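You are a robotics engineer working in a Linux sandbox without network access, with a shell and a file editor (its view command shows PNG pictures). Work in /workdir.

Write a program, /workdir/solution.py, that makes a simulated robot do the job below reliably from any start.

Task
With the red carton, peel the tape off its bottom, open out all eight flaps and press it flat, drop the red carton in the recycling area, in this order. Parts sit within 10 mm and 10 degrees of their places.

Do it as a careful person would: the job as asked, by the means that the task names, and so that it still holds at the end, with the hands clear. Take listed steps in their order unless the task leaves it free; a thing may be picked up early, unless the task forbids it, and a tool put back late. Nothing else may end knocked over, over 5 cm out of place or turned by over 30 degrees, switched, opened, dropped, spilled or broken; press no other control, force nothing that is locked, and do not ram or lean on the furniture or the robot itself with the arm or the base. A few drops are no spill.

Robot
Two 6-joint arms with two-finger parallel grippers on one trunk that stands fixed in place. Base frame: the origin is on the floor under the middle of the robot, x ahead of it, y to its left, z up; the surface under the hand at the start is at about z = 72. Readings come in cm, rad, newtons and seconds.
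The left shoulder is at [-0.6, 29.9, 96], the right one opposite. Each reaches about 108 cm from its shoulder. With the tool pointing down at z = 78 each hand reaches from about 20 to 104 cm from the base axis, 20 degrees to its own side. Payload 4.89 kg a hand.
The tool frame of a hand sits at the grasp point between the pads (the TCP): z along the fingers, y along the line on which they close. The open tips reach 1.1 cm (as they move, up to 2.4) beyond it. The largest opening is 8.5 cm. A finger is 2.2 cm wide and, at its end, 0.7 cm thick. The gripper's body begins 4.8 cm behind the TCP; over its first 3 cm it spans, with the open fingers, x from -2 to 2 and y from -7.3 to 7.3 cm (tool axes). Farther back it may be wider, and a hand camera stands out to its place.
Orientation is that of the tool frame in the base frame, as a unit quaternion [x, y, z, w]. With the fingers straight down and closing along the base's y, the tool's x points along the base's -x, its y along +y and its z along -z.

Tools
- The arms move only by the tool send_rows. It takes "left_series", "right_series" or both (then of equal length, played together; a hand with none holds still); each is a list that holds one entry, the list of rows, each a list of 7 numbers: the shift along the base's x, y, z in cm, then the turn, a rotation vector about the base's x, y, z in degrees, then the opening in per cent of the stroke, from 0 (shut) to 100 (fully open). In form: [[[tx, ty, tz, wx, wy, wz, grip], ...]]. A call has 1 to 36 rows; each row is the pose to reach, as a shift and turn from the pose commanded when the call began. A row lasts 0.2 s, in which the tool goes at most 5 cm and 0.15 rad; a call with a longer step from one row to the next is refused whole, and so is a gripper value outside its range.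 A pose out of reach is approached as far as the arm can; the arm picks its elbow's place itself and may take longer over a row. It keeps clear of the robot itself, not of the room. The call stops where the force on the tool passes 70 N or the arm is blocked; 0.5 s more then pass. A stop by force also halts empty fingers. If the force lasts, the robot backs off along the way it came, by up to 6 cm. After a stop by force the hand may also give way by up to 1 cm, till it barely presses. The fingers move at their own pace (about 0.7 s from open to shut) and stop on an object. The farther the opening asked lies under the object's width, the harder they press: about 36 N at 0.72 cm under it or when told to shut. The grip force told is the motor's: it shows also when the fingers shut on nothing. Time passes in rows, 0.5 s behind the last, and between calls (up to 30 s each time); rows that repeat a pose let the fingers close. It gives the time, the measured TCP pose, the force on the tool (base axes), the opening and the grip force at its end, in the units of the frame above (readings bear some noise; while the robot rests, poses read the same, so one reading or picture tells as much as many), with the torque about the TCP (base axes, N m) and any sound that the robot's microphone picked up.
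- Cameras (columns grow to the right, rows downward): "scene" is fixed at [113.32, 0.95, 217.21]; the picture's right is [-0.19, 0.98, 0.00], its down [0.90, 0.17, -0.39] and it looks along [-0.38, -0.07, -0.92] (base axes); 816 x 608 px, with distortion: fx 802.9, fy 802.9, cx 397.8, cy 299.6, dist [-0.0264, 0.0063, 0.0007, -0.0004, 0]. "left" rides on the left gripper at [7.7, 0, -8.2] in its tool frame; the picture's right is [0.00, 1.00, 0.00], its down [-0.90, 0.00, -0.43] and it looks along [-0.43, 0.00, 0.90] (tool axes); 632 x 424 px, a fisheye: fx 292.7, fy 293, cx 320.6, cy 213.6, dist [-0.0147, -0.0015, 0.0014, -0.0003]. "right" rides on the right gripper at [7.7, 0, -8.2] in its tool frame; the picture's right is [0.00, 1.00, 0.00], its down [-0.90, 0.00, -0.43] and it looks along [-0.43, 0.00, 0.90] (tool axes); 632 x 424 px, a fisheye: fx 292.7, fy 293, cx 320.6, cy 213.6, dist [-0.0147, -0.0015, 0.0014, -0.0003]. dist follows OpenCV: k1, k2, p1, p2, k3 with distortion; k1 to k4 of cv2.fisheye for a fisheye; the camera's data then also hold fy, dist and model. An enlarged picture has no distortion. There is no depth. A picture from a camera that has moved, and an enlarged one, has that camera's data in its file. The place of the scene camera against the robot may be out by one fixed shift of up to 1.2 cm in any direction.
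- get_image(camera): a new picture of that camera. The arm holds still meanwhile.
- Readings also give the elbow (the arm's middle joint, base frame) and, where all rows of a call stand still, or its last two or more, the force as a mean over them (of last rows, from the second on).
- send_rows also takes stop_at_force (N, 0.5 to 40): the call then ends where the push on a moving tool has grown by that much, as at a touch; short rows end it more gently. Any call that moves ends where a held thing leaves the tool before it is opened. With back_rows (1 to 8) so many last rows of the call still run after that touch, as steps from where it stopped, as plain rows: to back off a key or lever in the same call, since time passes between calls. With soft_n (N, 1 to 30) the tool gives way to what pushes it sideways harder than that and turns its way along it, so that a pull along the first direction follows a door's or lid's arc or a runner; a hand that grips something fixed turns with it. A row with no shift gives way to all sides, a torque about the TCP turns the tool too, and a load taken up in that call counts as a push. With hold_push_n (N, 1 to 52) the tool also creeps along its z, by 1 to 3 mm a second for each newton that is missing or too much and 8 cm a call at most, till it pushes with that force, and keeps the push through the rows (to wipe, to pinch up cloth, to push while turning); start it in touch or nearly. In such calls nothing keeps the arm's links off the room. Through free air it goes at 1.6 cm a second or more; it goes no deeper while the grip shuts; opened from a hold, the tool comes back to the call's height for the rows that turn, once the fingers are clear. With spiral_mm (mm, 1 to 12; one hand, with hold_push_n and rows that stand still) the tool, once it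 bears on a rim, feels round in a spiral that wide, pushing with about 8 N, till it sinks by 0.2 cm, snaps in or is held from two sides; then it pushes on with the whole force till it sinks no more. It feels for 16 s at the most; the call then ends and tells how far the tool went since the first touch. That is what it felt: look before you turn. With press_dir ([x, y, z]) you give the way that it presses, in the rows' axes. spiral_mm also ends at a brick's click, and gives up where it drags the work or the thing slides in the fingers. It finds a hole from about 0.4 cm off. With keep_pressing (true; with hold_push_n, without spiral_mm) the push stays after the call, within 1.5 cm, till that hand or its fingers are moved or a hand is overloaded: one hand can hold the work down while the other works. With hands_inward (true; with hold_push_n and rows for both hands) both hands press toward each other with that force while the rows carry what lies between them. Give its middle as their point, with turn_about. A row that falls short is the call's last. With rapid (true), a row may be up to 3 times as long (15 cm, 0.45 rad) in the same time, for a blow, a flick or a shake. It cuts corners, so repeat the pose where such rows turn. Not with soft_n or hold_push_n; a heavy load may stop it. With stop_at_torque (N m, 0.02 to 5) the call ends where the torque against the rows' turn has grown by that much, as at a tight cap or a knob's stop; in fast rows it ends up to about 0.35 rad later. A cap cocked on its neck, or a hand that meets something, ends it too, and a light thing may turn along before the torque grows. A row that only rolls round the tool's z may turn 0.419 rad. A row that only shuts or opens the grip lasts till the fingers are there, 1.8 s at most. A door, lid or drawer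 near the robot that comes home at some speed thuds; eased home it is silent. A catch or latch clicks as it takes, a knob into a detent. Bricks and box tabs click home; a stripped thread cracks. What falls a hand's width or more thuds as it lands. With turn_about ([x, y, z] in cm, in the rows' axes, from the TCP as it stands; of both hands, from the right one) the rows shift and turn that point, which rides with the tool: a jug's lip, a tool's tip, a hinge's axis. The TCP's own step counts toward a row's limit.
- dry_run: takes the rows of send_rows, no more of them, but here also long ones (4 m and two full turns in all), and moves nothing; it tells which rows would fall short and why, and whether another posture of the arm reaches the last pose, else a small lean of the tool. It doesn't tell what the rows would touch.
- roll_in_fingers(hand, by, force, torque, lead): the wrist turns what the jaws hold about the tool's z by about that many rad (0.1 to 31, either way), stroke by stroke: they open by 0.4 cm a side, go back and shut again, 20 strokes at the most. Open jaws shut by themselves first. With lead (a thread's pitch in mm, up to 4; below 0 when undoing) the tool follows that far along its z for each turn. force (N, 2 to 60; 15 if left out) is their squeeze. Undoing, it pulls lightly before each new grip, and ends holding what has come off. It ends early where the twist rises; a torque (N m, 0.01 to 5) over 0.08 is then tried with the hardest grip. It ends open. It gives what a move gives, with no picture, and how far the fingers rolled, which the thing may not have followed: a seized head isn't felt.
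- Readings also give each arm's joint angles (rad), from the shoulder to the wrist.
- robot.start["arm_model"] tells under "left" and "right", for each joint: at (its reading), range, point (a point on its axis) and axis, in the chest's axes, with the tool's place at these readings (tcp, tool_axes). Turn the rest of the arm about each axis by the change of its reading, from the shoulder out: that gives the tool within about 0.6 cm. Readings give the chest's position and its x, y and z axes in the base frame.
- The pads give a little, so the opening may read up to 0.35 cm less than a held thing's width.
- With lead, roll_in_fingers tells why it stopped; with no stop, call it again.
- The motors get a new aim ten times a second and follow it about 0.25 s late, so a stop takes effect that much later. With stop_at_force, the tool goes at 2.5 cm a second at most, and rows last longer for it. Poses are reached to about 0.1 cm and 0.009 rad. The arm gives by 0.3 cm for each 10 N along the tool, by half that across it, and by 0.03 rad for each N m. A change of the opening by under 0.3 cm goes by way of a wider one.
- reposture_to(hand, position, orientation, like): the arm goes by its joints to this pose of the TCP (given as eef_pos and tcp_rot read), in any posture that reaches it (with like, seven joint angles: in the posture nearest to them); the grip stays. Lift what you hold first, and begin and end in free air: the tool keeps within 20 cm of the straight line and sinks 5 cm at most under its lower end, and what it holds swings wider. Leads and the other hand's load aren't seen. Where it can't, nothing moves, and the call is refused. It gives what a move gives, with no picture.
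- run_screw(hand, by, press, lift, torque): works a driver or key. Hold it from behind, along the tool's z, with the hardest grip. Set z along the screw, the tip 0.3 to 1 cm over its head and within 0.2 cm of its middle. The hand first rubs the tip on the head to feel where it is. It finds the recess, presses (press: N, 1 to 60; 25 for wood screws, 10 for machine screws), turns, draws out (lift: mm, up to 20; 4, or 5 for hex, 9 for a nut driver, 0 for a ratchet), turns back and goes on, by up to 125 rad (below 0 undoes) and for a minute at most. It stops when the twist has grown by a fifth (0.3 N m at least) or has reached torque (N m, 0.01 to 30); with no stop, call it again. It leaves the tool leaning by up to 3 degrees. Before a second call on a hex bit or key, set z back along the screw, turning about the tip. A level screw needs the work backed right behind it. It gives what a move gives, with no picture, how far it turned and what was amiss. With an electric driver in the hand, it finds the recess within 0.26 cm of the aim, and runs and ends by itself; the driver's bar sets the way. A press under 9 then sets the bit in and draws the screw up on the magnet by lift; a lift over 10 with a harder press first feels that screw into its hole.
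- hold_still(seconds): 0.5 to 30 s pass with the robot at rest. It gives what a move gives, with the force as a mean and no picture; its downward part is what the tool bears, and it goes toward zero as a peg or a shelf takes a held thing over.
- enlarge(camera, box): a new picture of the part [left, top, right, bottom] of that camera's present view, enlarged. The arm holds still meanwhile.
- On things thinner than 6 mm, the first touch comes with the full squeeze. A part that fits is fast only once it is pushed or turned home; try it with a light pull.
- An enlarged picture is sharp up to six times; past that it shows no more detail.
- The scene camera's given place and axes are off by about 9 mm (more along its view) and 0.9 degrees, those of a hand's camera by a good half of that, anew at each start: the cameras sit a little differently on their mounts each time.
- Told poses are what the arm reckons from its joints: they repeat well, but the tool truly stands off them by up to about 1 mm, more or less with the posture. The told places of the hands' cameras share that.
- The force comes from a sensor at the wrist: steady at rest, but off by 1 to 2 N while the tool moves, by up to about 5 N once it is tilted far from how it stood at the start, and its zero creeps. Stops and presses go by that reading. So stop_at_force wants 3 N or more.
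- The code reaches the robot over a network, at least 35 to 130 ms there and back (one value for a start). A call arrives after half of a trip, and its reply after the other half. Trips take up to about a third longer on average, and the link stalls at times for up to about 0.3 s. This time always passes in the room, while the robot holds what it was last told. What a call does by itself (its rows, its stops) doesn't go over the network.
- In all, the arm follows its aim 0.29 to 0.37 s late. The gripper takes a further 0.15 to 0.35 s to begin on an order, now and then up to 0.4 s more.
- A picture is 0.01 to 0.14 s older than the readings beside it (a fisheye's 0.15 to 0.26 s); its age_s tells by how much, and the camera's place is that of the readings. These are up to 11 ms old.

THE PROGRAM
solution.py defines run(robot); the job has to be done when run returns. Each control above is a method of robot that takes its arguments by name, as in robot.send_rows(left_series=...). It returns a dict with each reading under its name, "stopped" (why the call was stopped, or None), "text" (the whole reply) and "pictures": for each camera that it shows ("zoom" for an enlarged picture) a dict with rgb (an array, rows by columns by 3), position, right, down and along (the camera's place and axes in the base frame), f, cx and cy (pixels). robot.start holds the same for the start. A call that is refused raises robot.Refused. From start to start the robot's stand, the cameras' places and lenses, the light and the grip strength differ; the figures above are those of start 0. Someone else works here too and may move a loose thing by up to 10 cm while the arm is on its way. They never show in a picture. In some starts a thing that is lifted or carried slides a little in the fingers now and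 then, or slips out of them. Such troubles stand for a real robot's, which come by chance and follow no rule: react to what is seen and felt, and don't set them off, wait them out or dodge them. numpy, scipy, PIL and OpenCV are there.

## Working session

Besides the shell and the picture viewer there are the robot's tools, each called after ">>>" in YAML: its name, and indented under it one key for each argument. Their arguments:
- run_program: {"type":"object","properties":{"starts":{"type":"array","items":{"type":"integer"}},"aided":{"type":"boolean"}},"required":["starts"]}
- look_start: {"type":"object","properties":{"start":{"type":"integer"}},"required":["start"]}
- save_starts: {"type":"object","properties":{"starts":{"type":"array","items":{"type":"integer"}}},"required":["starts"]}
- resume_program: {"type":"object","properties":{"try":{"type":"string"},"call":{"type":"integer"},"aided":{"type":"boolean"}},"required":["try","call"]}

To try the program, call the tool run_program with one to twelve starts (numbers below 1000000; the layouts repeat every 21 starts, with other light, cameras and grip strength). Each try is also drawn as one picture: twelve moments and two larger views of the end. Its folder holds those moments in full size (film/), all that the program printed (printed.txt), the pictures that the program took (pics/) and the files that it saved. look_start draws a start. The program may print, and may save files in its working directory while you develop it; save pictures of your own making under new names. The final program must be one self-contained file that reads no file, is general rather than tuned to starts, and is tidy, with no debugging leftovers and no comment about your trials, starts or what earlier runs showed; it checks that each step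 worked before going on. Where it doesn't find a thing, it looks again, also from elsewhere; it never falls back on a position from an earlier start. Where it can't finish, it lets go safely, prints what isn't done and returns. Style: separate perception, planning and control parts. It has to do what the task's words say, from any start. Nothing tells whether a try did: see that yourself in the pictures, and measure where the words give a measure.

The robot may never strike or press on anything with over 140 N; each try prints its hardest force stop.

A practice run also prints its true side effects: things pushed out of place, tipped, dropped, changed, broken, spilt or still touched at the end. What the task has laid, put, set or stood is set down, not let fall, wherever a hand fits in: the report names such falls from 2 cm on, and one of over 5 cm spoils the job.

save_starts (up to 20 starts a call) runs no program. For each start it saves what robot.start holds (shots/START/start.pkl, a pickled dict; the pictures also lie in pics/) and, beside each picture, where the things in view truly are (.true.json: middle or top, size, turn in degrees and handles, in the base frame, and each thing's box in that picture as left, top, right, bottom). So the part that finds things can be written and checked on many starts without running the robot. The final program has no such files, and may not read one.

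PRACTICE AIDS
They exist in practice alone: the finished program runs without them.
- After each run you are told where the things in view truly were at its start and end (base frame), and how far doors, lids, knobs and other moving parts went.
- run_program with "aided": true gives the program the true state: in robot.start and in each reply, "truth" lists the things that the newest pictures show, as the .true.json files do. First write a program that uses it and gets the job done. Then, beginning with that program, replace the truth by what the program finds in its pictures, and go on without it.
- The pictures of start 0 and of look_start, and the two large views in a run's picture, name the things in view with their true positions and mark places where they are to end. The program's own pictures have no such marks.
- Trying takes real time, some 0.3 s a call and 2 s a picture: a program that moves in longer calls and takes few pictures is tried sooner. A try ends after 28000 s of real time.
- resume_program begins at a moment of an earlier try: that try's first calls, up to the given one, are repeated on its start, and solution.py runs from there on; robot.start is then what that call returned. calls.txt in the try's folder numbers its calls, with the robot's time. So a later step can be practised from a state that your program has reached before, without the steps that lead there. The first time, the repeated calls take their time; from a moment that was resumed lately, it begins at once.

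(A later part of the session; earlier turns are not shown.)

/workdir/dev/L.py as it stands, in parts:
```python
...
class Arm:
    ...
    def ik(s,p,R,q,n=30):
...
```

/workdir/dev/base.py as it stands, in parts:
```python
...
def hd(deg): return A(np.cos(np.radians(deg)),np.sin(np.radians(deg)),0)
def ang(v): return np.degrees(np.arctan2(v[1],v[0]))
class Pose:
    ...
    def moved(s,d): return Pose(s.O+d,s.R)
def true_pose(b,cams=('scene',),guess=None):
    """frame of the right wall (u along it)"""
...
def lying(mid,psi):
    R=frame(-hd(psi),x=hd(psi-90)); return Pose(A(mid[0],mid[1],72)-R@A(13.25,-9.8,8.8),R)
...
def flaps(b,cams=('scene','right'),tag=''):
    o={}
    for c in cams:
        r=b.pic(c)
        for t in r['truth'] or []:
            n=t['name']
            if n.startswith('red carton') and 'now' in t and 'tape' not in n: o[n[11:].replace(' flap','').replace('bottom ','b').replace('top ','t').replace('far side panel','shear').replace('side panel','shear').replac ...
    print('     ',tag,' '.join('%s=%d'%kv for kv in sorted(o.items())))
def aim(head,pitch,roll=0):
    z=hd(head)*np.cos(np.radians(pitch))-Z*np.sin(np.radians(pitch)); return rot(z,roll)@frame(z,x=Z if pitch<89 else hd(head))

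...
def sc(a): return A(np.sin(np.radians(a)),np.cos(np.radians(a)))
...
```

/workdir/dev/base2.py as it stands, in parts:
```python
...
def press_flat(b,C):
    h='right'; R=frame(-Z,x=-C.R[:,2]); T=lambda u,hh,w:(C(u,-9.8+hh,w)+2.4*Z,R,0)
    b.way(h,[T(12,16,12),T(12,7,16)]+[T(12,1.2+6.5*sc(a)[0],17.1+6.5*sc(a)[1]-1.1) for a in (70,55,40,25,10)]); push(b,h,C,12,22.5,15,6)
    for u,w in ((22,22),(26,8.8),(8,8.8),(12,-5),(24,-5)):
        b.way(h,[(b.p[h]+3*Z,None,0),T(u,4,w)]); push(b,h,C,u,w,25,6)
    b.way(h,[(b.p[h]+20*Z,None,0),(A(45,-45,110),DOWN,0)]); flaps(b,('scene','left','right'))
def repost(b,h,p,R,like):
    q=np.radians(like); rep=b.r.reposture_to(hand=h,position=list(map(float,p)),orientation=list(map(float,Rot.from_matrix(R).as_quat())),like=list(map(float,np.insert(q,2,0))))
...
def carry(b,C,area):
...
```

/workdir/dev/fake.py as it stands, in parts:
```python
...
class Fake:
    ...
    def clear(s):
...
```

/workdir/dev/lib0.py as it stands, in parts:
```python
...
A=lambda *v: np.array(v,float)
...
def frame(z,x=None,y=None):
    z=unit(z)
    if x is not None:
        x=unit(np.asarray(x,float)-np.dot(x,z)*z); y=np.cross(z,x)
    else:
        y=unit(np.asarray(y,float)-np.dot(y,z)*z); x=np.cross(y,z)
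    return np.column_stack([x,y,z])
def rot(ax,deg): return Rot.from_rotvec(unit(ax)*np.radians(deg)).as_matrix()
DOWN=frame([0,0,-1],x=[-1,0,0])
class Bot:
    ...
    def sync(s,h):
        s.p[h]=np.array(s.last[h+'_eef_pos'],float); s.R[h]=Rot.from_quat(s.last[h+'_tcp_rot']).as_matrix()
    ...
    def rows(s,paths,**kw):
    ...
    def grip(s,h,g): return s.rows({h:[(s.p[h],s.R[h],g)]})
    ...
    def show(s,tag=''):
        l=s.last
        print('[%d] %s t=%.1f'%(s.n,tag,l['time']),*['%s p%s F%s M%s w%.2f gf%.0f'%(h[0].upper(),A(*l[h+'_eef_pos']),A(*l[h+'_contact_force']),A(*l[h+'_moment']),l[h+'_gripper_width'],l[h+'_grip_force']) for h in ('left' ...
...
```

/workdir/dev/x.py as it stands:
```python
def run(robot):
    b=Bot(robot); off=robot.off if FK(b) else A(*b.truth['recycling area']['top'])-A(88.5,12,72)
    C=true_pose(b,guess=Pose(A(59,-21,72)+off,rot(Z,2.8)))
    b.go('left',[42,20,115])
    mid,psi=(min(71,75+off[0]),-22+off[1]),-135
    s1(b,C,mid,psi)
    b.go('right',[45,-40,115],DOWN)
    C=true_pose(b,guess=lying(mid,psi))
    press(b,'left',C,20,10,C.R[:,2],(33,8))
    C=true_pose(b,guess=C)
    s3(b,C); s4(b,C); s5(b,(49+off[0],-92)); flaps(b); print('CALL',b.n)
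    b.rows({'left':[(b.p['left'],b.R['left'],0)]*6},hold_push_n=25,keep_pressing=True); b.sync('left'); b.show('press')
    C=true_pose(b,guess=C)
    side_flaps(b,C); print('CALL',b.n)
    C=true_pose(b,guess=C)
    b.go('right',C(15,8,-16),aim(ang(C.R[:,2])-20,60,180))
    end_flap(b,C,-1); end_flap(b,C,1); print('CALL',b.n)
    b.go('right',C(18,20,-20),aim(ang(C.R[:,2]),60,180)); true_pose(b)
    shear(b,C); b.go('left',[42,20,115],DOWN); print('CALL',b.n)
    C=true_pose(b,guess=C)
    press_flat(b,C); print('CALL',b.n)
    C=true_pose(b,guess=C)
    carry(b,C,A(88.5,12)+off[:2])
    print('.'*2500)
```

```bash
cd /workdir/dev; cat > srch5.py <<'E'
from fake import *
exec(open('base.py').read())
F=[Fake(i,False) for i in range(3)]
def ev(f,head,dx,dy,pitch=0):
    K=A(60,-7,72)+f.off; G=K+A(dx,dy,0.7); R=aim(head,pitch,90); z=R[:,2]; arm=f.arm['left']
    q=np.radians([15,45,120,80,-60,-90]); out=[]; sing=9
    for p in (G+1.8*z,G-3.7*z,G-3.7*z+12*Z):
        q,e=arm.ik(p,R,q,100)
        if e>2e-3: return (-9,'ik')
        f.q['left']=q; c=f.clear(); out+=[(v[0],k) for k,v in c.items() if k in('ltab','lself','lplate','pole')]
        out.append(((np.radians(160)-q[2])*30,'q3')); out.append(((abs(np.sin(q[4]))-0.3)*30,'sing'))
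    return min(out)
for head in (-35,-45,-55,-65):
    for dx,dy in ((-6,6),(-6,9),(-8,6),(-8,9),(-10,6),(-10,9),(-12,9),(-16,13)):
        d=hd(head)[:2]; front=A(dx,dy)+45.5*d
        print(head,dx,dy,'box %.1f'%((A(28,-29)-front)@d),*['%5.1f %-7s'%ev(f,head,dx,dy) for f in F])
E
python3 srch5.py
```

```text
-35 -6 6 box 2.4   1.1 ltab      0.2 lplate    1.1 ltab   
-35 -6 9 box 4.1   4.1 ltab      0.2 lplate    4.1 ltab   
-35 -8 6 box 4.1   1.1 ltab     -1.8 lplate    1.1 ltab   
-35 -8 9 box 5.8   3.2 lplate   -1.8 lplate    4.1 ltab   
-35 -10 6 box 5.7   1.1 ltab     -3.8 lplate    1.1 ltab   
-35 -10 9 box 7.4   1.2 lplate   -3.8 lplate    4.1 ltab   
-35 -12 9 box 9.1  -0.8 lplate   -4.4 lplate    4.2 lplate 
-35 -16 13 box 14.6  -4.3 lplate   -9.0 ik        0.2 lplate 
-45 -6 6 box 3.3   2.8 ltab      2.8 ltab      2.8 ltab   
-45 -6 9 box 5.4   5.8 ltab      3.2 lplate    5.8 ltab   
-45 -8 6 box 4.7   2.8 ltab      1.6 lplate    2.8 ltab   
-45 -8 9 box 6.8   5.8 ltab      1.2 lplate    5.8 ltab   
-45 -10 6 box 6.1   2.8 ltab     -0.4 lplate    2.8 ltab   
-45 -10 9 box 8.2   4.6 lplate   -0.6 lplate    5.8 ltab   
-45 -12 9 box 9.7   2.6 lplate   -2.4 lplate    6.0 ltab   
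-45 -16 13 box 15.3  -1.4 lplate   -9.0 ik        3.6 lplate 
-55 -6 6 box 2.7   4.6 ltab      4.6 ltab      4.6 ltab   
-55 -6 9 box 5.1   6.6 lself     1.8 sing      6.5 lself  
-55 -8 6 box 3.8   4.6 ltab      4.6 ltab      4.6 ltab   
-55 -8 9 box 6.3   6.6 lself     1.2 sing      6.6 lself  
-55 -10 6 box 5.0   4.6 ltab      2.9 lplate    4.6 ltab   
-55 -10 9 box 7.4   6.6 lself     0.5 sing      6.6 lself  
-55 -12 9 box 8.6   6.6 lplate   -0.9 lplate    6.6 lself  
-55 -16 13 box 14.1   2.6 lplate   -9.0 ik        6.4 lself  
-65 -6 6 box 0.6   5.6 ltab     -1.6 sing      5.6 ltab   
-65 -6 9 box 3.3   4.7 sing     -4.6 sing      4.5 sing   
-65 -8 6 box 1.4   6.3 ltab     -2.0 sing      6.3 ltab   
-65 -8 9 box 4.2   4.7 sing     -5.2 sing      4.6 sing   
-65 -10 6 box 2.3   6.3 ltab     -2.5 sing      6.3 ltab   
-65 -10 9 box 5.0   4.8 sing     -6.0 sing      4.6 sing   
-65 -12 9 box 5.8   4.8 sing     -6.9 sing      4.7 sing   
-65 -16 13 box 11.2   0.8 sing     -6.4 sing      1.3 sing   
```

```bash
cd /workdir/dev; cat >> base2.py <<'E'
def ease(n): return (1-np.cos(np.linspace(0,np.pi,n+1)[1:]))/2
def s1(b,C,mid,psi):
    h='right'; R=C.R@DOWN
    b.way(h,[(C(13.25,7.5,34),R,100),(C(13.25,7.5,22.8),None,None)])
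    b.way(h,[(C(13.25,7.5+2.15*k/8,22.8),None,100-12.5*k) for k in range(1,9)]+[(None,None,0)]*3); b.show('flap held')
    D=np.hypot(19.45,17.4); top=72+D+5.4
    p0=b.p[h].copy(); p1=C(13.25,3,0); p1[2]=top+2
    b.way(h,[(p0+(p1-p0)*A(k*k,k*k,k),None,0) for k in ease(10)]); b.show('hang'); true_pose(b)
    y0=ang(C.R[:,0]); d=(psi-90-y0)%360; e=A(*mid,top+2)+8.7*hd(psi)
    b.way(h,[(p1+(e-p1)*k+A(-5,0,0)*np.sin(np.pi*k),rot(Z,y0+d*k)@DOWN,0) for k in ease(30)]); b.show('turned'); true_pose(b)
    way=[(e-1*Z,None,0),(e-1.7*Z,None,0),(e-2*Z,None,0)]
    for t in np.linspace(0,np.degrees(np.arctan2(17.4,19.45)),12)[1:]:
        s,c=sc(t); way.append((A(e[0],e[1],72+5.4+D*c)-D*s*hd(psi),None,0))
    b.way(h,way,v=2); b.show('tipped'); true_pose(b); Ct=lying(mid,psi)
    b.grip(h,60)
    b.way(h,[(b.p[h]+1.5*Z+Ct.R[:,2]*4,None,None),(b.p[h]+12*Z+Ct.R[:,2]*5,None,None)])
def slide(b,h,C,C1):
    H=lambda C,hh:(C(22.75,-9.8+hh,8.8)+1.1*Z,frame(-Z,x=-C.R[:,2]),100)
    b.way(h,[H(C,10),H(C,1.2)])
    b.rows({h:[(b.p[h],b.R[h],100)]*4},hold_push_n=12); b.sync(h); b.show('on flat')
    p,R,_=H(C1,0); p[2]=b.p[h][2]
    b.way(h,[(p,R,100)],v=1,w=2,hold_push_n=12); b.sync(h); b.show('slid')
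    b.way(h,[(b.p[h]+20*Z,None,100),(A(45,-45,110),DOWN,0)])
E
python3 - <<'E'
s=open('/workdir/dev/x.py').read()
s=s.replace("mid,psi=(min(71,75+off[0]),-22+off[1]),-135","mid,psi=(67+off[0],-17+off[1]),-135")
s=s.replace("""    C=true_pose(b,guess=C)
    carry(""","""    C=true_pose(b,guess=C)
    C1=lying((0,0),-138); C1=C1.moved(A(53,0.5,72)+off-C1(45.5,-9.8,8.8)); slide(b,'right',C,C1); print('CALL',b.n)
    C=true_pose(b,guess=C1)
    carry(""")
open('/workdir/dev/x.py','w').write(s)
s=open('/workdir/dev/base2.py').read()
s=s.replace("b.way(h,[(b.p[h]+20*Z,None,0),(A(45,-45,110),DOWN,0)]); flaps(b,('scene','left','right'))\ndef repost","b.way(h,[(b.p[h]+12*Z,None,0)]); flaps(b,('scene','left','right'))\ndef repost")
open('/workdir/dev/base2.py','w').write(s)
E
cat lib0.py base.py base2.py x.py > ../solution.py; time python3 fake.py 0 1 2 2>&1 | grep -E '!!|START|CALL|Err|line'
```

```text
START 0
CALL 48
CALL 70
  !! call 47 r q[ -5  49 129 231  78  -9] err0.000 dq0.41 s0.93 rtab=3(cam) rself=4(fore/w3) rplate=5(w1)
  !! call 48 r q[-18  46 137 234  68 -17] err0.000 dq0.02 s0.92 rtab=3(cam) rself=4(fore/w3)
  !! call 51 r q[-11  35 131 164  36 -92] err0.000 dq0.28 s0.59 rtab=3(cam) rself=4(fore/w3) rplate=5(w1)
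  !! call 52 r q[ -19   25  144  156   37 -105] err0.000 dq0.02 s0.59 rtab=3(cam)
CALL 87
CALL 92
CALL 114
CALL 118
  !! call 88 l q[  23   44  108   49 -112  -85] err0.000 dq0.06 s0.92 ltab=1(body)
  !! call 89 l q[  19   46   81  -14 -102  -75] err0.000 dq0.10 s0.93 ltab=1(body)
START 1
  !! call 13 r q[ 45  38  92 118 118 112] err0.000 dq0.02 s0.88 arms=2(w3/w1)
  !! call 14 r q[ 45  35  97 121 118 112] err0.000 dq0.01 s0.88 arms=3(w3/w1)
CALL 48
CALL 70
  !! call 47 r q[ 10  49 131 234  90   0] err0.000 dq0.39 s0.98 rtab=3(cam) rself=4(fore/w3) rplate=2(w2)
  !! call 48 r q[ -3  47 141 241  80  -8] err0.000 dq0.02 s0.98 rtab=3(cam) rself=4(fore/w3)
  !! call 51 r q[  1  39 134 189  38 -71] err0.000 dq0.29 s0.59 rtab=3(cam) rself=3(fore/w3) rplate=4(w2)
  !! call 52 r q[ -4  32 148 189  36 -79] err0.000 dq0.02 s0.59 rtab=3(cam)
CALL 87
CALL 92
CALL 114
CALL 118
  !! call 88 l q[  11   38  126   61 -101  -88] err0.000 dq0.05 s0.98 ltab=1(body)
  !! call 89 l q[  9  36 100  -4 -96 -83] err0.000 dq0.10 s0.98 ltab=1(body)
START 2
CALL 48
CALL 70
  !! call 47 r q[ -5  50 121 224  78  -9] err0.000 dq0.34 s0.94 rtab=3(cam) rself=4(fore/w3)
  !! call 48 r q[-16  46 129 226  69 -16] err0.000 dq0.01 s0.94 rtab=3(cam) rself=5(fore/w3)
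  !! call 51 r q[-10  38 123 160  36 -91] err0.000 dq0.26 s0.59 rtab=3(cam) rself=4(fore/w3)
  !! call 52 r q[ -17   28  136  155   36 -101] err0.000 dq0.02 s0.59 rtab=3(cam)
CALL 87
CALL 92
CALL 114
CALL 118
  !! call 88 l q[  21   47  101   45 -110  -86] err0.000 dq0.06 s0.94 ltab=1(body)
  !! call 89 l q[  17   51   71  -19 -101  -77] err0.000 dq0.10 s0.94 ltab=1(body)
real	0m7.685s
user	0m7.832s
sys	0m0.036s
```

```bash
cd /workdir/dev; python3 - <<'E'
s=open('/workdir/dev/x.py').read()
s=s.replace("mid,psi=(67+off[0],-17+off[1]),-135","mid=(68+off[0],-17+off[1]); psi=ang(A(*mid)-A(6,-42))-153")
open('/workdir/dev/x.py','w').write(s)
E
cat lib0.py base.py base2.py x.py > ../solution.py; time python3 fake.py 0 1 2 2>&1 | grep -E '!!|START|Err|line'
```

```text
START 0
  !! call 47 r q[ -7  49 127 228  73 -13] err0.000 dq0.39 s0.90 rtab=3(cam) rself=4(fore/w3) rplate=5(w1)
  !! call 48 r q[-19  46 133 228  64 -21] err0.000 dq0.01 s0.90 rtab=3(cam) rself=5(fore/w3)
  !! call 51 r q[ -12   34  127  153   36 -100] err0.000 dq0.27 s0.59 rtab=3(cam) rself=4(fore/w3)
  !! call 52 r q[ -20   24  139  145   38 -112] err0.000 dq0.02 s0.59 rtab=3(cam)
  !! call 88 l q[  23   44  108   49 -112  -85] err0.000 dq0.06 s0.92 ltab=1(body)
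  !! call 89 l q[  19   46   81  -14 -102  -75] err0.000 dq0.10 s0.93 ltab=1(body)
START 1
  !! call 33 r q[ -76   41  103  136   61 -107] err0.000 dq0.00 s0.88 rtab=3(cam)
  !! call 34 r q[ -76   41  103  136   61 -107] err0.000 dq0.00 s0.88 rtab=3(cam)
  !! call 47 r q[  3  49 127 228  73 -13] err0.000 dq0.39 s0.90 rtab=3(cam) rself=4(fore/w3) rplate=6(w2)
  !! call 48 r q[ -9  45 133 228  64 -21] err0.000 dq0.01 s0.90 rtab=3(cam) rself=5(fore/w3)
  !! call 51 r q[  -2   34  127  153   36 -100] err0.000 dq0.27 s0.59 rtab=3(cam) rself=4(fore/w3)
  !! call 52 r q[ -10   24  139  145   38 -112] err0.000 dq0.02 s0.59 rtab=3(cam)
  !! call 88 l q[  11   38  126   61 -101  -88] err0.000 dq0.05 s0.98 ltab=1(body)
  !! call 89 l q[  9  36 100  -4 -96 -83] err0.000 dq0.10 s0.98 ltab=1(body)
START 2
  !! call 8 r q[  16   64    2   62   90 -122] err0.107 dq0.38 s1.00
  !! call 9 r q[-17 -17 103  86  90 -17] err0.000 dq0.41 s1.00
  !! call 47 r q[ -6  50 119 222  75 -11] err0.000 dq0.33 s0.92 rtab=3(cam) rself=4(fore/w3)
  !! call 48 r q[-16  46 126 223  67 -18] err0.000 dq0.01 s0.92 rtab=3(cam) rself=5(fore/w3)
  !! call 51 r q[-11  38 120 153  36 -95] err0.000 dq0.25 s0.59 rtab=3(cam) rself=4(fore/w3)
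  !! call 52 r q[ -17   28  132  148   37 -106] err0.000 dq0.02 s0.59 rtab=3(cam)
  !! call 88 l q[  21   47  101   45 -110  -86] err0.000 dq0.06 s0.94 ltab=1(body)
  !! call 89 l q[  17   51   71  -19 -101  -77] err0.000 dq0.10 s0.94 ltab=1(body)
real	0m8.261s
user	0m8.378s
sys	0m0.046s
```

>>> run_program:
  starts: [0,1]
  aided: true

```text
start 0: the program ran to its end; ended at 230 s after 164 calls; force stops 3, the hardest at 70 N; side effects: none; picture: runs/020_start0/film.png
truly, at the start (base frame, cm): red carton middle [59.0, -21.0, 80.8], turned -87.0 degrees; recycling area top [88.5, 12.0, 72.0], turned -90.0 degrees; red carton top right flap middle [72.5, -26.3, 92.4], turned to 51.2 degrees (shut 90.0, open 0.0); red carton top front flap middle [55.2, -21.2, 91.9], turned to -53.3 degrees (shut 90.0, open 0.0); green-marked carton top front flap middle [88.3, -43.9, 95.6], turned to -1.0 degrees (shut 90.0, open 0.0); red carton top left flap middle [71.9, -12.9, 93.7], turned to 27.4 degrees (shut 90.0, open 0.0); red carton side panel middle [72.7, -30.0, 80.8], turned to -0.0 degrees (shut 0.0, open 88.0); foil-lined carton top front flap middle [88.4, -60.5, 90.6], turned to -35.0 degrees (shut 90.0, open 0.0); green-marked carton middle [88.3, -43.9, 82.2], turned -93.0 degrees
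truly, at the end (base frame, cm): red carton middle [92.7, 12.3, 72.7], turned 1.0 degrees; recycling area top [88.5, 12.0, 72.0], turned -90.0 degrees; red carton end panel middle [66.5, 11.7, 72.4], turned to -88.5 degrees (shut 0.0, open 88.0); red carton far side panel middle [70.1, 11.9, 72.9], turned to 88.5 degrees (shut 0.0, open 88.0); red carton bottom back flap middle [66.8, -1.3, 72.4], turned to -0.0 degrees (shut 90.0, open 0.0); red carton top left flap middle [69.8, 25.3, 72.9], turned to 0.1 degrees (shut 90.0, open 0.0); red carton bottom left flap middle [70.4, -1.5, 72.9], turned to 0.1 degrees (shut 90.0, open 0.0); red carton side panel middle [89.1, 12.3, 72.1], turned to 88.5 degrees (shut 0.0, open 88.0); red carton top right flap middle [88.8, 25.7, 72.2], turned to 0.7 degrees (shut 90.0, open 0.0); red carton bottom right flap middle [89.4, -1.1, 72.1], turned to 0.0 degrees (shut 90.0, open 0.0)
truly, parts that move: red carton top right flap turns from 90 (shut) to 0 (open) degrees: 51.2 at the start, -0 to 51.8 on the way, 0.7 at the end; red carton top front flap turns from 90 (shut) to 0 (open) degrees: -53.3 at the start, -55.7 to 0.2 on the way, -9.9 at the end; green-marked carton top front flap turns from 90 (shut) to 0 (open) degrees: -1 at the start, -1 to -1 on the way, -1 at the end; red carton top left flap turns from 90 (shut) to 0 (open) degrees: 27.4 at the start, -90.6 to 27.4 on the way, 0.1 at the end; red carton side panel turns from 0 (shut) to 88 (open) degrees: -0 at the start, -0.5 to 88.5 on the way, 88.5 at the end; foil-lined carton top front flap turns from 90 (shut) to 0 (open) degrees: -35 at the start, -35 to -35 on the way, -35 at the end; red carton far side panel turns from 0 (shut) to 88 (open) degrees: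 0 at the start, -0.5 to 88.5 on the way, 88.5 at the end; red carton top back flap turns from 90 (shut) to 0 (open) degrees: -28.7 at the start, -31.1 to -0 on the way, -0 at the end
........................................................................................................................................................................................................................................................................................................................................................................................................................................................................................................................................................................................................................................................................................................................................................................................................................................................................................................................................................................................................................................................................................................................................................................................................................................................................................................................................................................................................................................................................................................................................................................................................................................................................................................................................................................................................................................................................................................................................................................................................................................................................................................................................................................................................................................................................................................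...........................................................................................................................................................................................................................................................................................

start 1: the program ran to its end; ended at 230 s after 164 calls; force stops 3, the hardest at 70 N; side effects: none; picture: runs/020_start1/film.png
truly, at the start (base frame, cm): red carton middle [54.0, -11.0, 80.8], turned -87.0 degrees; recycling area top [83.5, 22.0, 72.0], turned -90.0 degrees; red carton top front flap middle [50.2, -11.2, 91.9], turned to -53.3 degrees (shut 90.0, open 0.0); red carton top right flap middle [67.5, -16.3, 92.4], turned to 51.2 degrees (shut 90.0, open 0.0); red carton top left flap middle [66.9, -2.9, 93.7], turned to 27.4 degrees (shut 90.0, open 0.0); red carton side panel middle [67.7, -20.0, 80.8], turned to -0.0 degrees (shut 0.0, open 88.0); green-marked carton top front flap middle [83.2, -33.9, 95.6], turned to -1.0 degrees (shut 90.0, open 0.0); red carton top back flap middle [82.8, -9.7, 93.3], turned to -28.7 degrees (shut 90.0, open 0.0); red carton far side panel middle [66.8, -0.7, 80.8], turned to 0.0 degrees (shut 0.0, open 88.0)
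truly, at the end (base frame, cm): red carton middle [87.3, 22.0, 72.7], turned 0.0 degrees; recycling area top [83.5, 22.0, 72.0], turned -90.0 degrees; red carton end panel middle [61.0, 21.8, 72.4], turned to -88.5 degrees (shut 0.0, open 88.0); red carton far side panel middle [64.7, 21.9, 72.9], turned to 88.5 degrees (shut 0.0, open 88.0); red carton top back flap middle [61.0, 34.9, 72.4], turned to -0.0 degrees (shut 90.0, open 0.0); red carton bottom back flap middle [61.1, 8.8, 72.4], turned to -0.0 degrees (shut 90.0, open 0.0); red carton top left flap middle [64.6, 35.3, 72.9], turned to 0.1 degrees (shut 90.0, open 0.0); red carton bottom left flap middle [64.7, 8.5, 72.9], turned to 0.1 degrees (shut 90.0, open 0.0); green-marked carton top front flap middle [83.2, -33.9, 95.6], turned to -1.0 degrees (shut 90.0, open 0.0); red carton side panel middle [83.7, 22.0, 72.1], turned to 88.5 degrees (shut 0.0, open 88.0); foil-lined carton top front flap middle [83.4, -50.5, 90.6], turned to -35.0 degrees (shut 90.0, open 0.0); red carton tape length middle [58.4, -68.7, 74.4], turned to -19.9 degrees (shut 0.0, open 165.0); red carton top right flap middle [83.6, 35.4, 72.3], turned to 2.1 degrees (shut 90.0, open 0.0); red carton bottom right flap middle [83.7, 8.6, 72.2], turned to 0.1 degrees (shut 90.0, open 0.0); red carton tape length middle [59.9, -68.9, 74.4], turned to 135.0 degrees (shut 0.0, open 165.0)
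truly, parts that move: red carton top front flap turns from 90 (shut) to 0 (open) degrees: -53.3 at the start, -55.9 to 0.2 on the way, -8.8 at the end; red carton top right flap turns from 90 (shut) to 0 (open) degrees: 51.2 at the start, -0.1 to 52.1 on the way, 2.1 at the end; red carton top left flap turns from 90 (shut) to 0 (open) degrees: 27.4 at the start, -90.8 to 27.4 on the way, 0.1 at the end; red carton side panel turns from 0 (shut) to 88 (open) degrees: -0 at the start, -0.3 to 88.5 on the way, 88.5 at the end; green-marked carton top front flap turns from 90 (shut) to 0 (open) degrees: -1 at the start, -1 to -1 on the way, -1 at the end; red carton top back flap turns from 90 (shut) to 0 (open) degrees: -28.7 at the start, -30.1 to -0 on the way, -0 at the end; red carton far side panel turns from 0 (shut) to 88 (open) degrees: 0 at the start, -0.3 to 88.5 on the way, 88.5 at the end; red carton end panel turns from 0 (shut) to 88 (open) degrees: 0 at the start, -88.5 to 0.3 on the way, -88.5 at the end
....................................................................................................................................................................................................................................................................................................................................................................................................................................................................................................................................................................................................................................................................................................................................................................................................................................................................................................................................................................................................................................................................................................................................................................................................................................................................................................................................................................................................................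...............................................................................................................................................................................................................................................................................................................................................................................................................................................................................................................................................................................................................................................................................................................................................................................................................................................................................................................................................................................................................................................................................................................................................................................
```

```bash
cd /workdir; cat > dev/pr.sh <<'E'
#!/bin/bash
d=${2:-$(ls -d /workdir/runs/*/ | tail -1)}; cat $d/printed.txt | sed 's/red carton //g; s/  */ /g; s/np.float64//g' | cut -c1-${1:-240} | grep -v '^\.\.\.' | grep -v '^ NOTE .*stopped in row'
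E
dev/pr.sh 200 runs/020_start0 | grep -v '^s=\|^a1=\| c\[' 
```

```text
 pose [ 58.99 -21.02 72. ] u [1. 0.05 0. ] w [0. 0. 1.] mid [ 72.22 -20.36 80.8 ] psi -180.0
[4] flap held t=8.1 L p[ 42. 19.97 115.02] F[-0.1 0.7 0.8] M[-0.1 -0.04 0.02] w8.53 gf0 R p[ 71.73 -10.72 95.06] F[-0.2 -1.6 3.1] M[ 0.08 0.04 -0.02] w0.29 gf31
[5] hang t=10.9 L p[ 42.01 19.97 115.02] F[-0.3 -0.1 1.7] M[ 0.01 -0.04 0.01] w8.53 gf0 R p[ 72.05 -17.34 105.52] F[-0.3 -0.2 -2.6] M[ 0.02 -0.01 -0.01] w0.29 gf31
 pose [ 58.45 -12.22 80.89] u [ 1. 0.06 -0. ] w [ 0.04 -0.72 0.69] mid [ 72.03 -17.84 86.97] psi 93.2
[7] turned t=17.7 L p[ 42.01 19.97 115.02] F[-0.6 -0.4 0.2] M[ 0.06 -0.1 0.02] w8.53 gf0 R p[ 62.33 -23.5 105.52] F[-0.3 0. -2.4] M[-0.01 -0.01 -0.01] w0.29 gf31
 pose [ 68.53 -36.73 80.75] u [-0.75 0.66 -0. ] w [0.47 0.54 0.69] mid [ 62.7 -23.25 86.85] psi -131.0
[9] tipped t=21.3 L p[ 42. 19.98 115.02] F[-0.6 0.2 1.5] M[-0.04 -0.08 0.01] w8.53 gf0 R p[ 73.72 -10.42 97.15] F[ 0. -1.2 4.8] M[0.02 0.06 0.01] w0.29 gf30
 pose [ 72.17 -32.46 81.99] u [-0.75 0.66 -0. ] w [ 0.66 0.75 -0.01] mid [ 68.04 -17.1 81.85] psi -131.3
 pose [ 72.26 -32.48 81.8 ] u [-0.75 0.66 -0. ] w [0.66 0.75 0. ] mid [ 68.13 -17.12 81.75] psi -131.3
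[16] press t=38.3 L p[ 63.83 -11.72 93.9 ] F[-7.6 6.9 48.1] M[0.02 0.11 0.02] w0.00 gf27 R p[ 44.88 -39.91 115.07] F[-0.1 -0.6 -0.3] M[ 0.09 -0.01 -0.01] w5.15 gf0
 pose [ 72.21 -32.44 81.8 ] u [-0.75 0.66 -0. ] w [0.66 0.75 0. ] mid [ 68.07 -17.08 81.75] psi -131.3
[20] wall t=44.9 L p[ 63.84 -11.73 93.9 ] F[-7.5 6.7 47.6] M[ 0.03 0.1 -0.01] w0.00 gf26 R p[54.24 -7.92 81.98] F[-0.2 0.6 -0.8] M[-0.11 -0.02 0.01] w3.87 gf0
[22] under t=47.3 L p[ 63.84 -11.73 93.9 ] F[-7.5 7. 47.7] M[0.01 0.07 0. ] w0.00 gf26 R p[ 52.37 -10.1 81.97] F[0.7 1.2 0. ] M[-0.1 0.12 -0.05] w3.87 gf0
[24] pinch t=50.6 L p[ 63.84 -11.73 93.9 ] F[-7.2 6.3 48. ] M[0.06 0.09 0.01] w0.00 gf26 R p[53.92 -9.21 81.96] F[-2.3 -0.7 0.8] M[-0.1 0.02 -0.06] w0.05 gf11
tab up [26] p(29.05 3.61) pull 5.4 at 331 v-1.2 Mz -0.10 | hold u9.1 w0.2 N47.3 w0.05
 bback=91 bfront=91 bleft=90 bright=90 shear=0 tback=-31 tfront=-56 tleft=-21 tright=51
 bback=91 bfront=91 bleft=88 bright=88 shear=0 tback=-31 tleft=-21 tright=50
 bback=91 bfront=91 bleft=87 bright=87 shear=0 tback=-31 tleft=-21 tright=50
 bback=91 bfront=91 bleft=86 bright=86 shear=0 tback=-31 tleft=-20
 bback=91 bfront=91 bleft=83 bright=83 shear=0 tback=-31 tleft=-20
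 bback=91 bfront=91 bleft=84 bright=84 shear=0 tback=-31 tleft=-20 tright=50
STOPPED stopped in row 8 (right hand): the force on the tool changed by as much as was asked; the commanded pose now lies on the row's line, as far along as the tool got
[50] down t=88.9 L p[ 63.89 -12.06 93.94] F[-3. -3.1 45.6] M[-0.12 -0.04 -0.09] w0.00 gf26 R p[ 49.05 -91.97 74.62] F[-0.9 -1.2 0.8] M[ 0.21 -0.21 0.06] w0.05 gf10
 bback=90 bfront=91 bleft=84 bright=84 shear=0 tback=-31 tfront=-54 tleft=-19 tright=50
CALL 54
[55] press t=96.0 L p[ 63.81 -11.97 93.95] F[-2.7 -2.1 24.2] M[-0.06 -0.08 -0.05] w0.00 gf26 R p[ 49.93 -54.94 104.94] F[-0.1 -0.5 -0.7] M[ 0.07 -0.01 0. ] w0.00 gf29
 pose [ 72.11 -32.64 81.8 ] u [-0.75 0.66 -0. ] w [0.66 0.75 0. ] mid [ 67.97 -17.28 81.75] psi -131.3
in [ 0.5 -1.5 -0.5]
 bback=90 bfront=91 bleft=84 bright=84 shear=0 tback=-30 tfront=-54 tleft=-18 tright=49
out [ 5.4 -0.5 -0.2]
 bback=90 bfront=91 bleft=69 bright=71 shear=0 tback=-30 tfront=-54 tleft=-18 tright=49
turn [ 7.1 -3.7 -2.2]
 bback=90 bfront=91 bleft=66 bright=71 shear=0 tback=-30 tfront=-54 tleft=-17 tright=49
up [ 1.1 -1.6 -0. ]
 bback=90 bfront=91 bleft=14 bright=71 shear=1 tback=-30 tfront=-54 tleft=-15 tright=49
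up [ 0.7 -1.6 -0.6]
 bback=90 bfront=91 bleft=-19 bright=71 shear=1 tback=-30 tfront=-54 tleft=-15 tright=49
mid [ 0.2 -1.4 -0.2]
 bback=90 bfront=91 bleft=10 bright=71 shear=1 tback=-30 tfront=-54 tleft=-13 tright=49
down [0.6 0. 0.3]
 bback=90 bfront=91 bleft=17 bright=6 shear=1 tback=-30 tfront=-54 tleft=-11 tright=49
 bback=90 bfront=91 bleft=17 bright=15 shear=1 tback=-30 tfront=-54 tleft=-10 tright=49
CALL 77
 pose [ 73.88 -31.94 81.8 ] u [-0.79 0.61 -0. ] w [0.61 0.79 0. ] mid [ 68.77 -16.88 81.75] psi -127.7
[ 0.3 -1.8 -2. ]
 bback=94 bfront=91 bleft=1 bright=17 shear=-1 tback=-30 tfront=-54 tleft=-4 tright=48
[ 0.3 -1.6 -1.6]
 bback=94 bfront=42 bleft=2 bright=0 shear=1 tback=-30 tleft=-4 tright=48
[ 0.9 -1.6 -1.7]
 bfront=-34 bleft=10 bright=2 shear=1 tback=-30 tleft=-2 tright=48
 bback=94 bfront=-5 bleft=10 bright=3 shear=1 tback=-30 tfront=-54 tleft=-2 tright=48
[-1.8 -2.1 -2.9]
 bback=94 bfront=-5 bleft=2 bright=4 shear=1 tback=-30 tfront=-54 tleft=1 tright=48
[-0.5 -1.5 -2.4]
 bback=44 bfront=-4 bleft=1 bright=2 shear=1 tback=-30 tfront=-54 tleft=2 tright=48
[-0.6 -1.5 -2.6]
 bback=-34 bfront=-4 bleft=10 bright=2 shear=1 tback=-30 tfront=-54 tleft=3 tright=48
 bback=-5 bfront=-4 bleft=10 bright=3 shear=1 tback=-30 tfront=-54 tleft=4 tright=48
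CALL 95
 pose [ 73.66 -32.08 81.8 ] u [-0.79 0.62 -0. ] w [0.62 0.79 0. ] mid [ 68.67 -16.98 81.75] psi -128.1
shear [0.7 0.5 0.9]
 bback=0 bfront=0 bleft=0 bright=0 shear=88 tback=0 tfront=-48 tleft=-14 tright=17
CALL 101
 pose [ 76.48 -33.74 81.8 ] u [-0.79 0.61 -0. ] w [0.61 0.79 0. ] mid [ 71.37 -18.68 81.75] psi -127.7
push 12 22.5 [-3.8 0.6 14.2] 0.8199999999999932
push 22 22 [-6.9 -3.7 25.2] 0.9599999999999937
STOPPED stopped in row 1 (right hand): the force on the tool passed its limit at 70 N (the readings are from after the stop); the commanded pose is now the measured one
 NOTE ['stops so far: 1, the hardest at 70 N']
push 26 8.8 [-6.7 -3.2 25.9] 1.0300000000000011
 NOTE ['stops so far: 1, the hardest at 70 N']
STOPPED stopped in row 1 (right hand): the force on the tool passed its limit at 70 N (the readings are from after the stop); the commanded pose is now the measured one
 NOTE ['stops so far: 2, the hardest at 70 N']
push 8 8.8 [-8.5 -1.5 25.1] 0.75
 NOTE ['stops so far: 2, the hardest at 70 N']
STOPPED stopped in row 1 (right hand): the force on the tool passed its limit at 70 N (the readings are from after the stop); the commanded pose is now the measured one
 NOTE ['stops so far: 3, the hardest at 70 N']
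push 12 -5 [-6.4 -0.3 24.7] 0.8099999999999881
 NOTE ['stops so far: 3, the hardest at 70 N']
 NOTE ['stops so far: 3, the hardest at 70 N']
 NOTE ['stops so far: 3, the hardest at 70 N']
push 24 -5 [-6.8 -2.1 24.5] 0.9499999999999886
 NOTE ['stops so far: 3, the hardest at 70 N']
 bfront=0 bleft=0 bright=0 shear=-88 tback=0 tfront=-2 tleft=0 tright=2
CALL 124
 pose [ 76.58 -33.64 81.8 ] u [-0.79 0.61 -0. ] w [0.61 0.79 0. ] mid [ 71.47 -18.58 81.75] psi -127.7
 NOTE ['stops so far: 3, the hardest at 70 N']
 NOTE ['stops so far: 3, the hardest at 70 N']
[127] on flat t=192.9 L p[ 41.94 20.28 113.67] F[-0.8 -0.2 0.6] M[ 0.04 -0.12 0. ] w0.00 gf28 R p[ 64.02 -12.79 74.11] F[-3. 0.1 13.2] M[0.08 0.2 0. ] w8.55 gf1
 NOTE ['stops so far: 3, the hardest at 70 N']
[128] slid t=194.8 L p[ 41.94 20.3 113.67] F[-0.9 -0.9 0.4] M[ 0.12 -0.12 0.01] w0.00 gf29 R p[ 68.08 -16.25 74.1 ] F[-3.8 4.6 12.6] M[0.17 0.19 0.08] w8.55 gf1
 NOTE ['stops so far: 3, the hardest at 70 N']
CALL 129
 NOTE ['stops so far: 3, the hardest at 70 N']
repost [ 19. 17. 0. 81. -41. -70. -111.] None
 NOTE ['stops so far: 3, the hardest at 70 N']
[134] before t=208.2 L p[50.5 3.23 72.68] F[1.7 0.9 2.2] M[ 0.36 0.12 -0.29] w5.12 gf0 R p[ 45.07 -45.17 109.53] F[-0.1 0.4 -0.3] M[-0.03 0. 0.02] w0.00 gf28
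 NOTE ['stops so far: 3, the hardest at 70 N']
[136] in t=210.2 L p[54.14 -0.94 72.71] F[1.5 1.7 2.7] M[ 0.42 0.19 -0.34] w5.12 gf0 R p[ 45.07 -45.17 109.53] F[ 0. -0.1 -0.5] M[0.05 0. 0. ] w0.00 gf28
 NOTE ['stops so far: 3, the hardest at 70 N']
[137] grip t=213.4 L p[54.13 -0.94 72.73] F[1.4 1.5 3.4] M[ 0.38 0.19 -0.35] w0.73 gf36 R p[ 45.06 -45.17 109.53] F[ 0.4 -0.2 -0.5] M[ 0.06 0.04 -0.02] w0.00 gf27
 bback=0 bfront=0 bleft=0 bright=0 shear=88 tback=0 tfront=-3 tleft=0 tright=3
 NOTE ['stops so far: 3, the hardest at 70 N']
[140] lift t=216.1 L p[54.12 -0.88 81.72] F[ 1.6 1.4 -0.2] M[ 0.58 0.35 -0.32] w0.68 gf35 R p[ 45.07 -45.17 109.53] F[ 0.1 0.1 -0.3] M[-0.02 0.03 0.01] w0.00 gf28
 bback=-6 bfront=0 bleft=3 bright=0 shear=88 tback=-24 tfront=-3 tleft=0 tright=3
 pose [ 76.84 -39.01 90.3 ] u [-0.67 0.74 0.01] w [0.74 0.67 0. ] mid [ 74.47 -23.28 90.45] psi -137.8
 NOTE ['stops so far: 3, the hardest at 70 N']
[145] over t=219.6 L p[66.48 11.93 81.77] F[ 2.8 2.2 -0.3] M[ 0.04 0.57 -0.35] w0.68 gf36 R p[ 45.06 -45.18 109.53] F[-0.1 0.6 -0.5] M[-0.09 0.01 0. ] w0.00 gf29
 bback=-7 bfront=0 bleft=3 bright=0 shear=88 tback=-25 tfront=-3 tleft=0 tright=3
 pose [110.05 3.53 90.28] u [-1. -0.01 0.01] w [-0.01 1. -0.01] mid [96.71 12.2 90.35] psi -89.4
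 NOTE ['stops so far: 3, the hardest at 70 N']
[150] low t=221.7 L p[66.47 11.93 77.36] F[1.7 0.6 4.3] M[-0.03 -1.03 -0.22] w0.75 gf36 R p[ 45.05 -45.17 109.54] F[ 0. -0.4 -0.1] M[0.07 0.01 0. ] w0.00 gf29
 bback=-8 bfront=0 bleft=3 bright=0 shear=88 tback=-17 tfront=-5 tleft=0 tright=3
 pose [110.66 3.44 81.74] u [-0.99 -0.01 0.1 ] w [-0.01 1. 0. ] mid [97.39 12.11 83.1 ] psi -89.4
 NOTE ['stops so far: 3, the hardest at 70 N']
[155] tilt t=225.5 L p[68.37 11.94 76.85] F[ 0.1 -0.4 1.3] M[0.04 0.23 0.04] w5.15 gf0 R p[ 45.07 -45.17 109.53] F[-0.4 0.3 -0.5] M[-0.03 -0.07 0. ] w0.00 gf29
 bback=-6 bfront=-1 bleft=6 bright=2 shear=81 tback=-6 tfront=-10 tleft=6 tright=7
 pose [110.56 3.44 81.79] u [-1. -0.01 0.03] w [-0.01 1. 0. ] mid [97.23 12.1 82.24] psi -89.4
 NOTE ['stops so far: 3, the hardest at 70 N']
[159] out t=227.9 L p[61.34 11.97 76.85] F[ 1.4 -0.1 0.5] M[0.04 0.21 0.02] w5.15 gf0 R p[ 45.07 -45.17 109.53] F[ 0.2 -0.1 -0.4] M[0.04 0.05 0.01] w0.00 gf29
 pose [103.82 3.77 81.78] u [-1. -0.02 0.04] w [-0.02 1. 0. ] mid [90.41 12.31 82.34] psi -88.9
 NOTE ['stops so far: 3, the hardest at 70 N']
 bback=0 bleft=0 bright=0 shear=88 tback=0 tleft=0 tright=1
```

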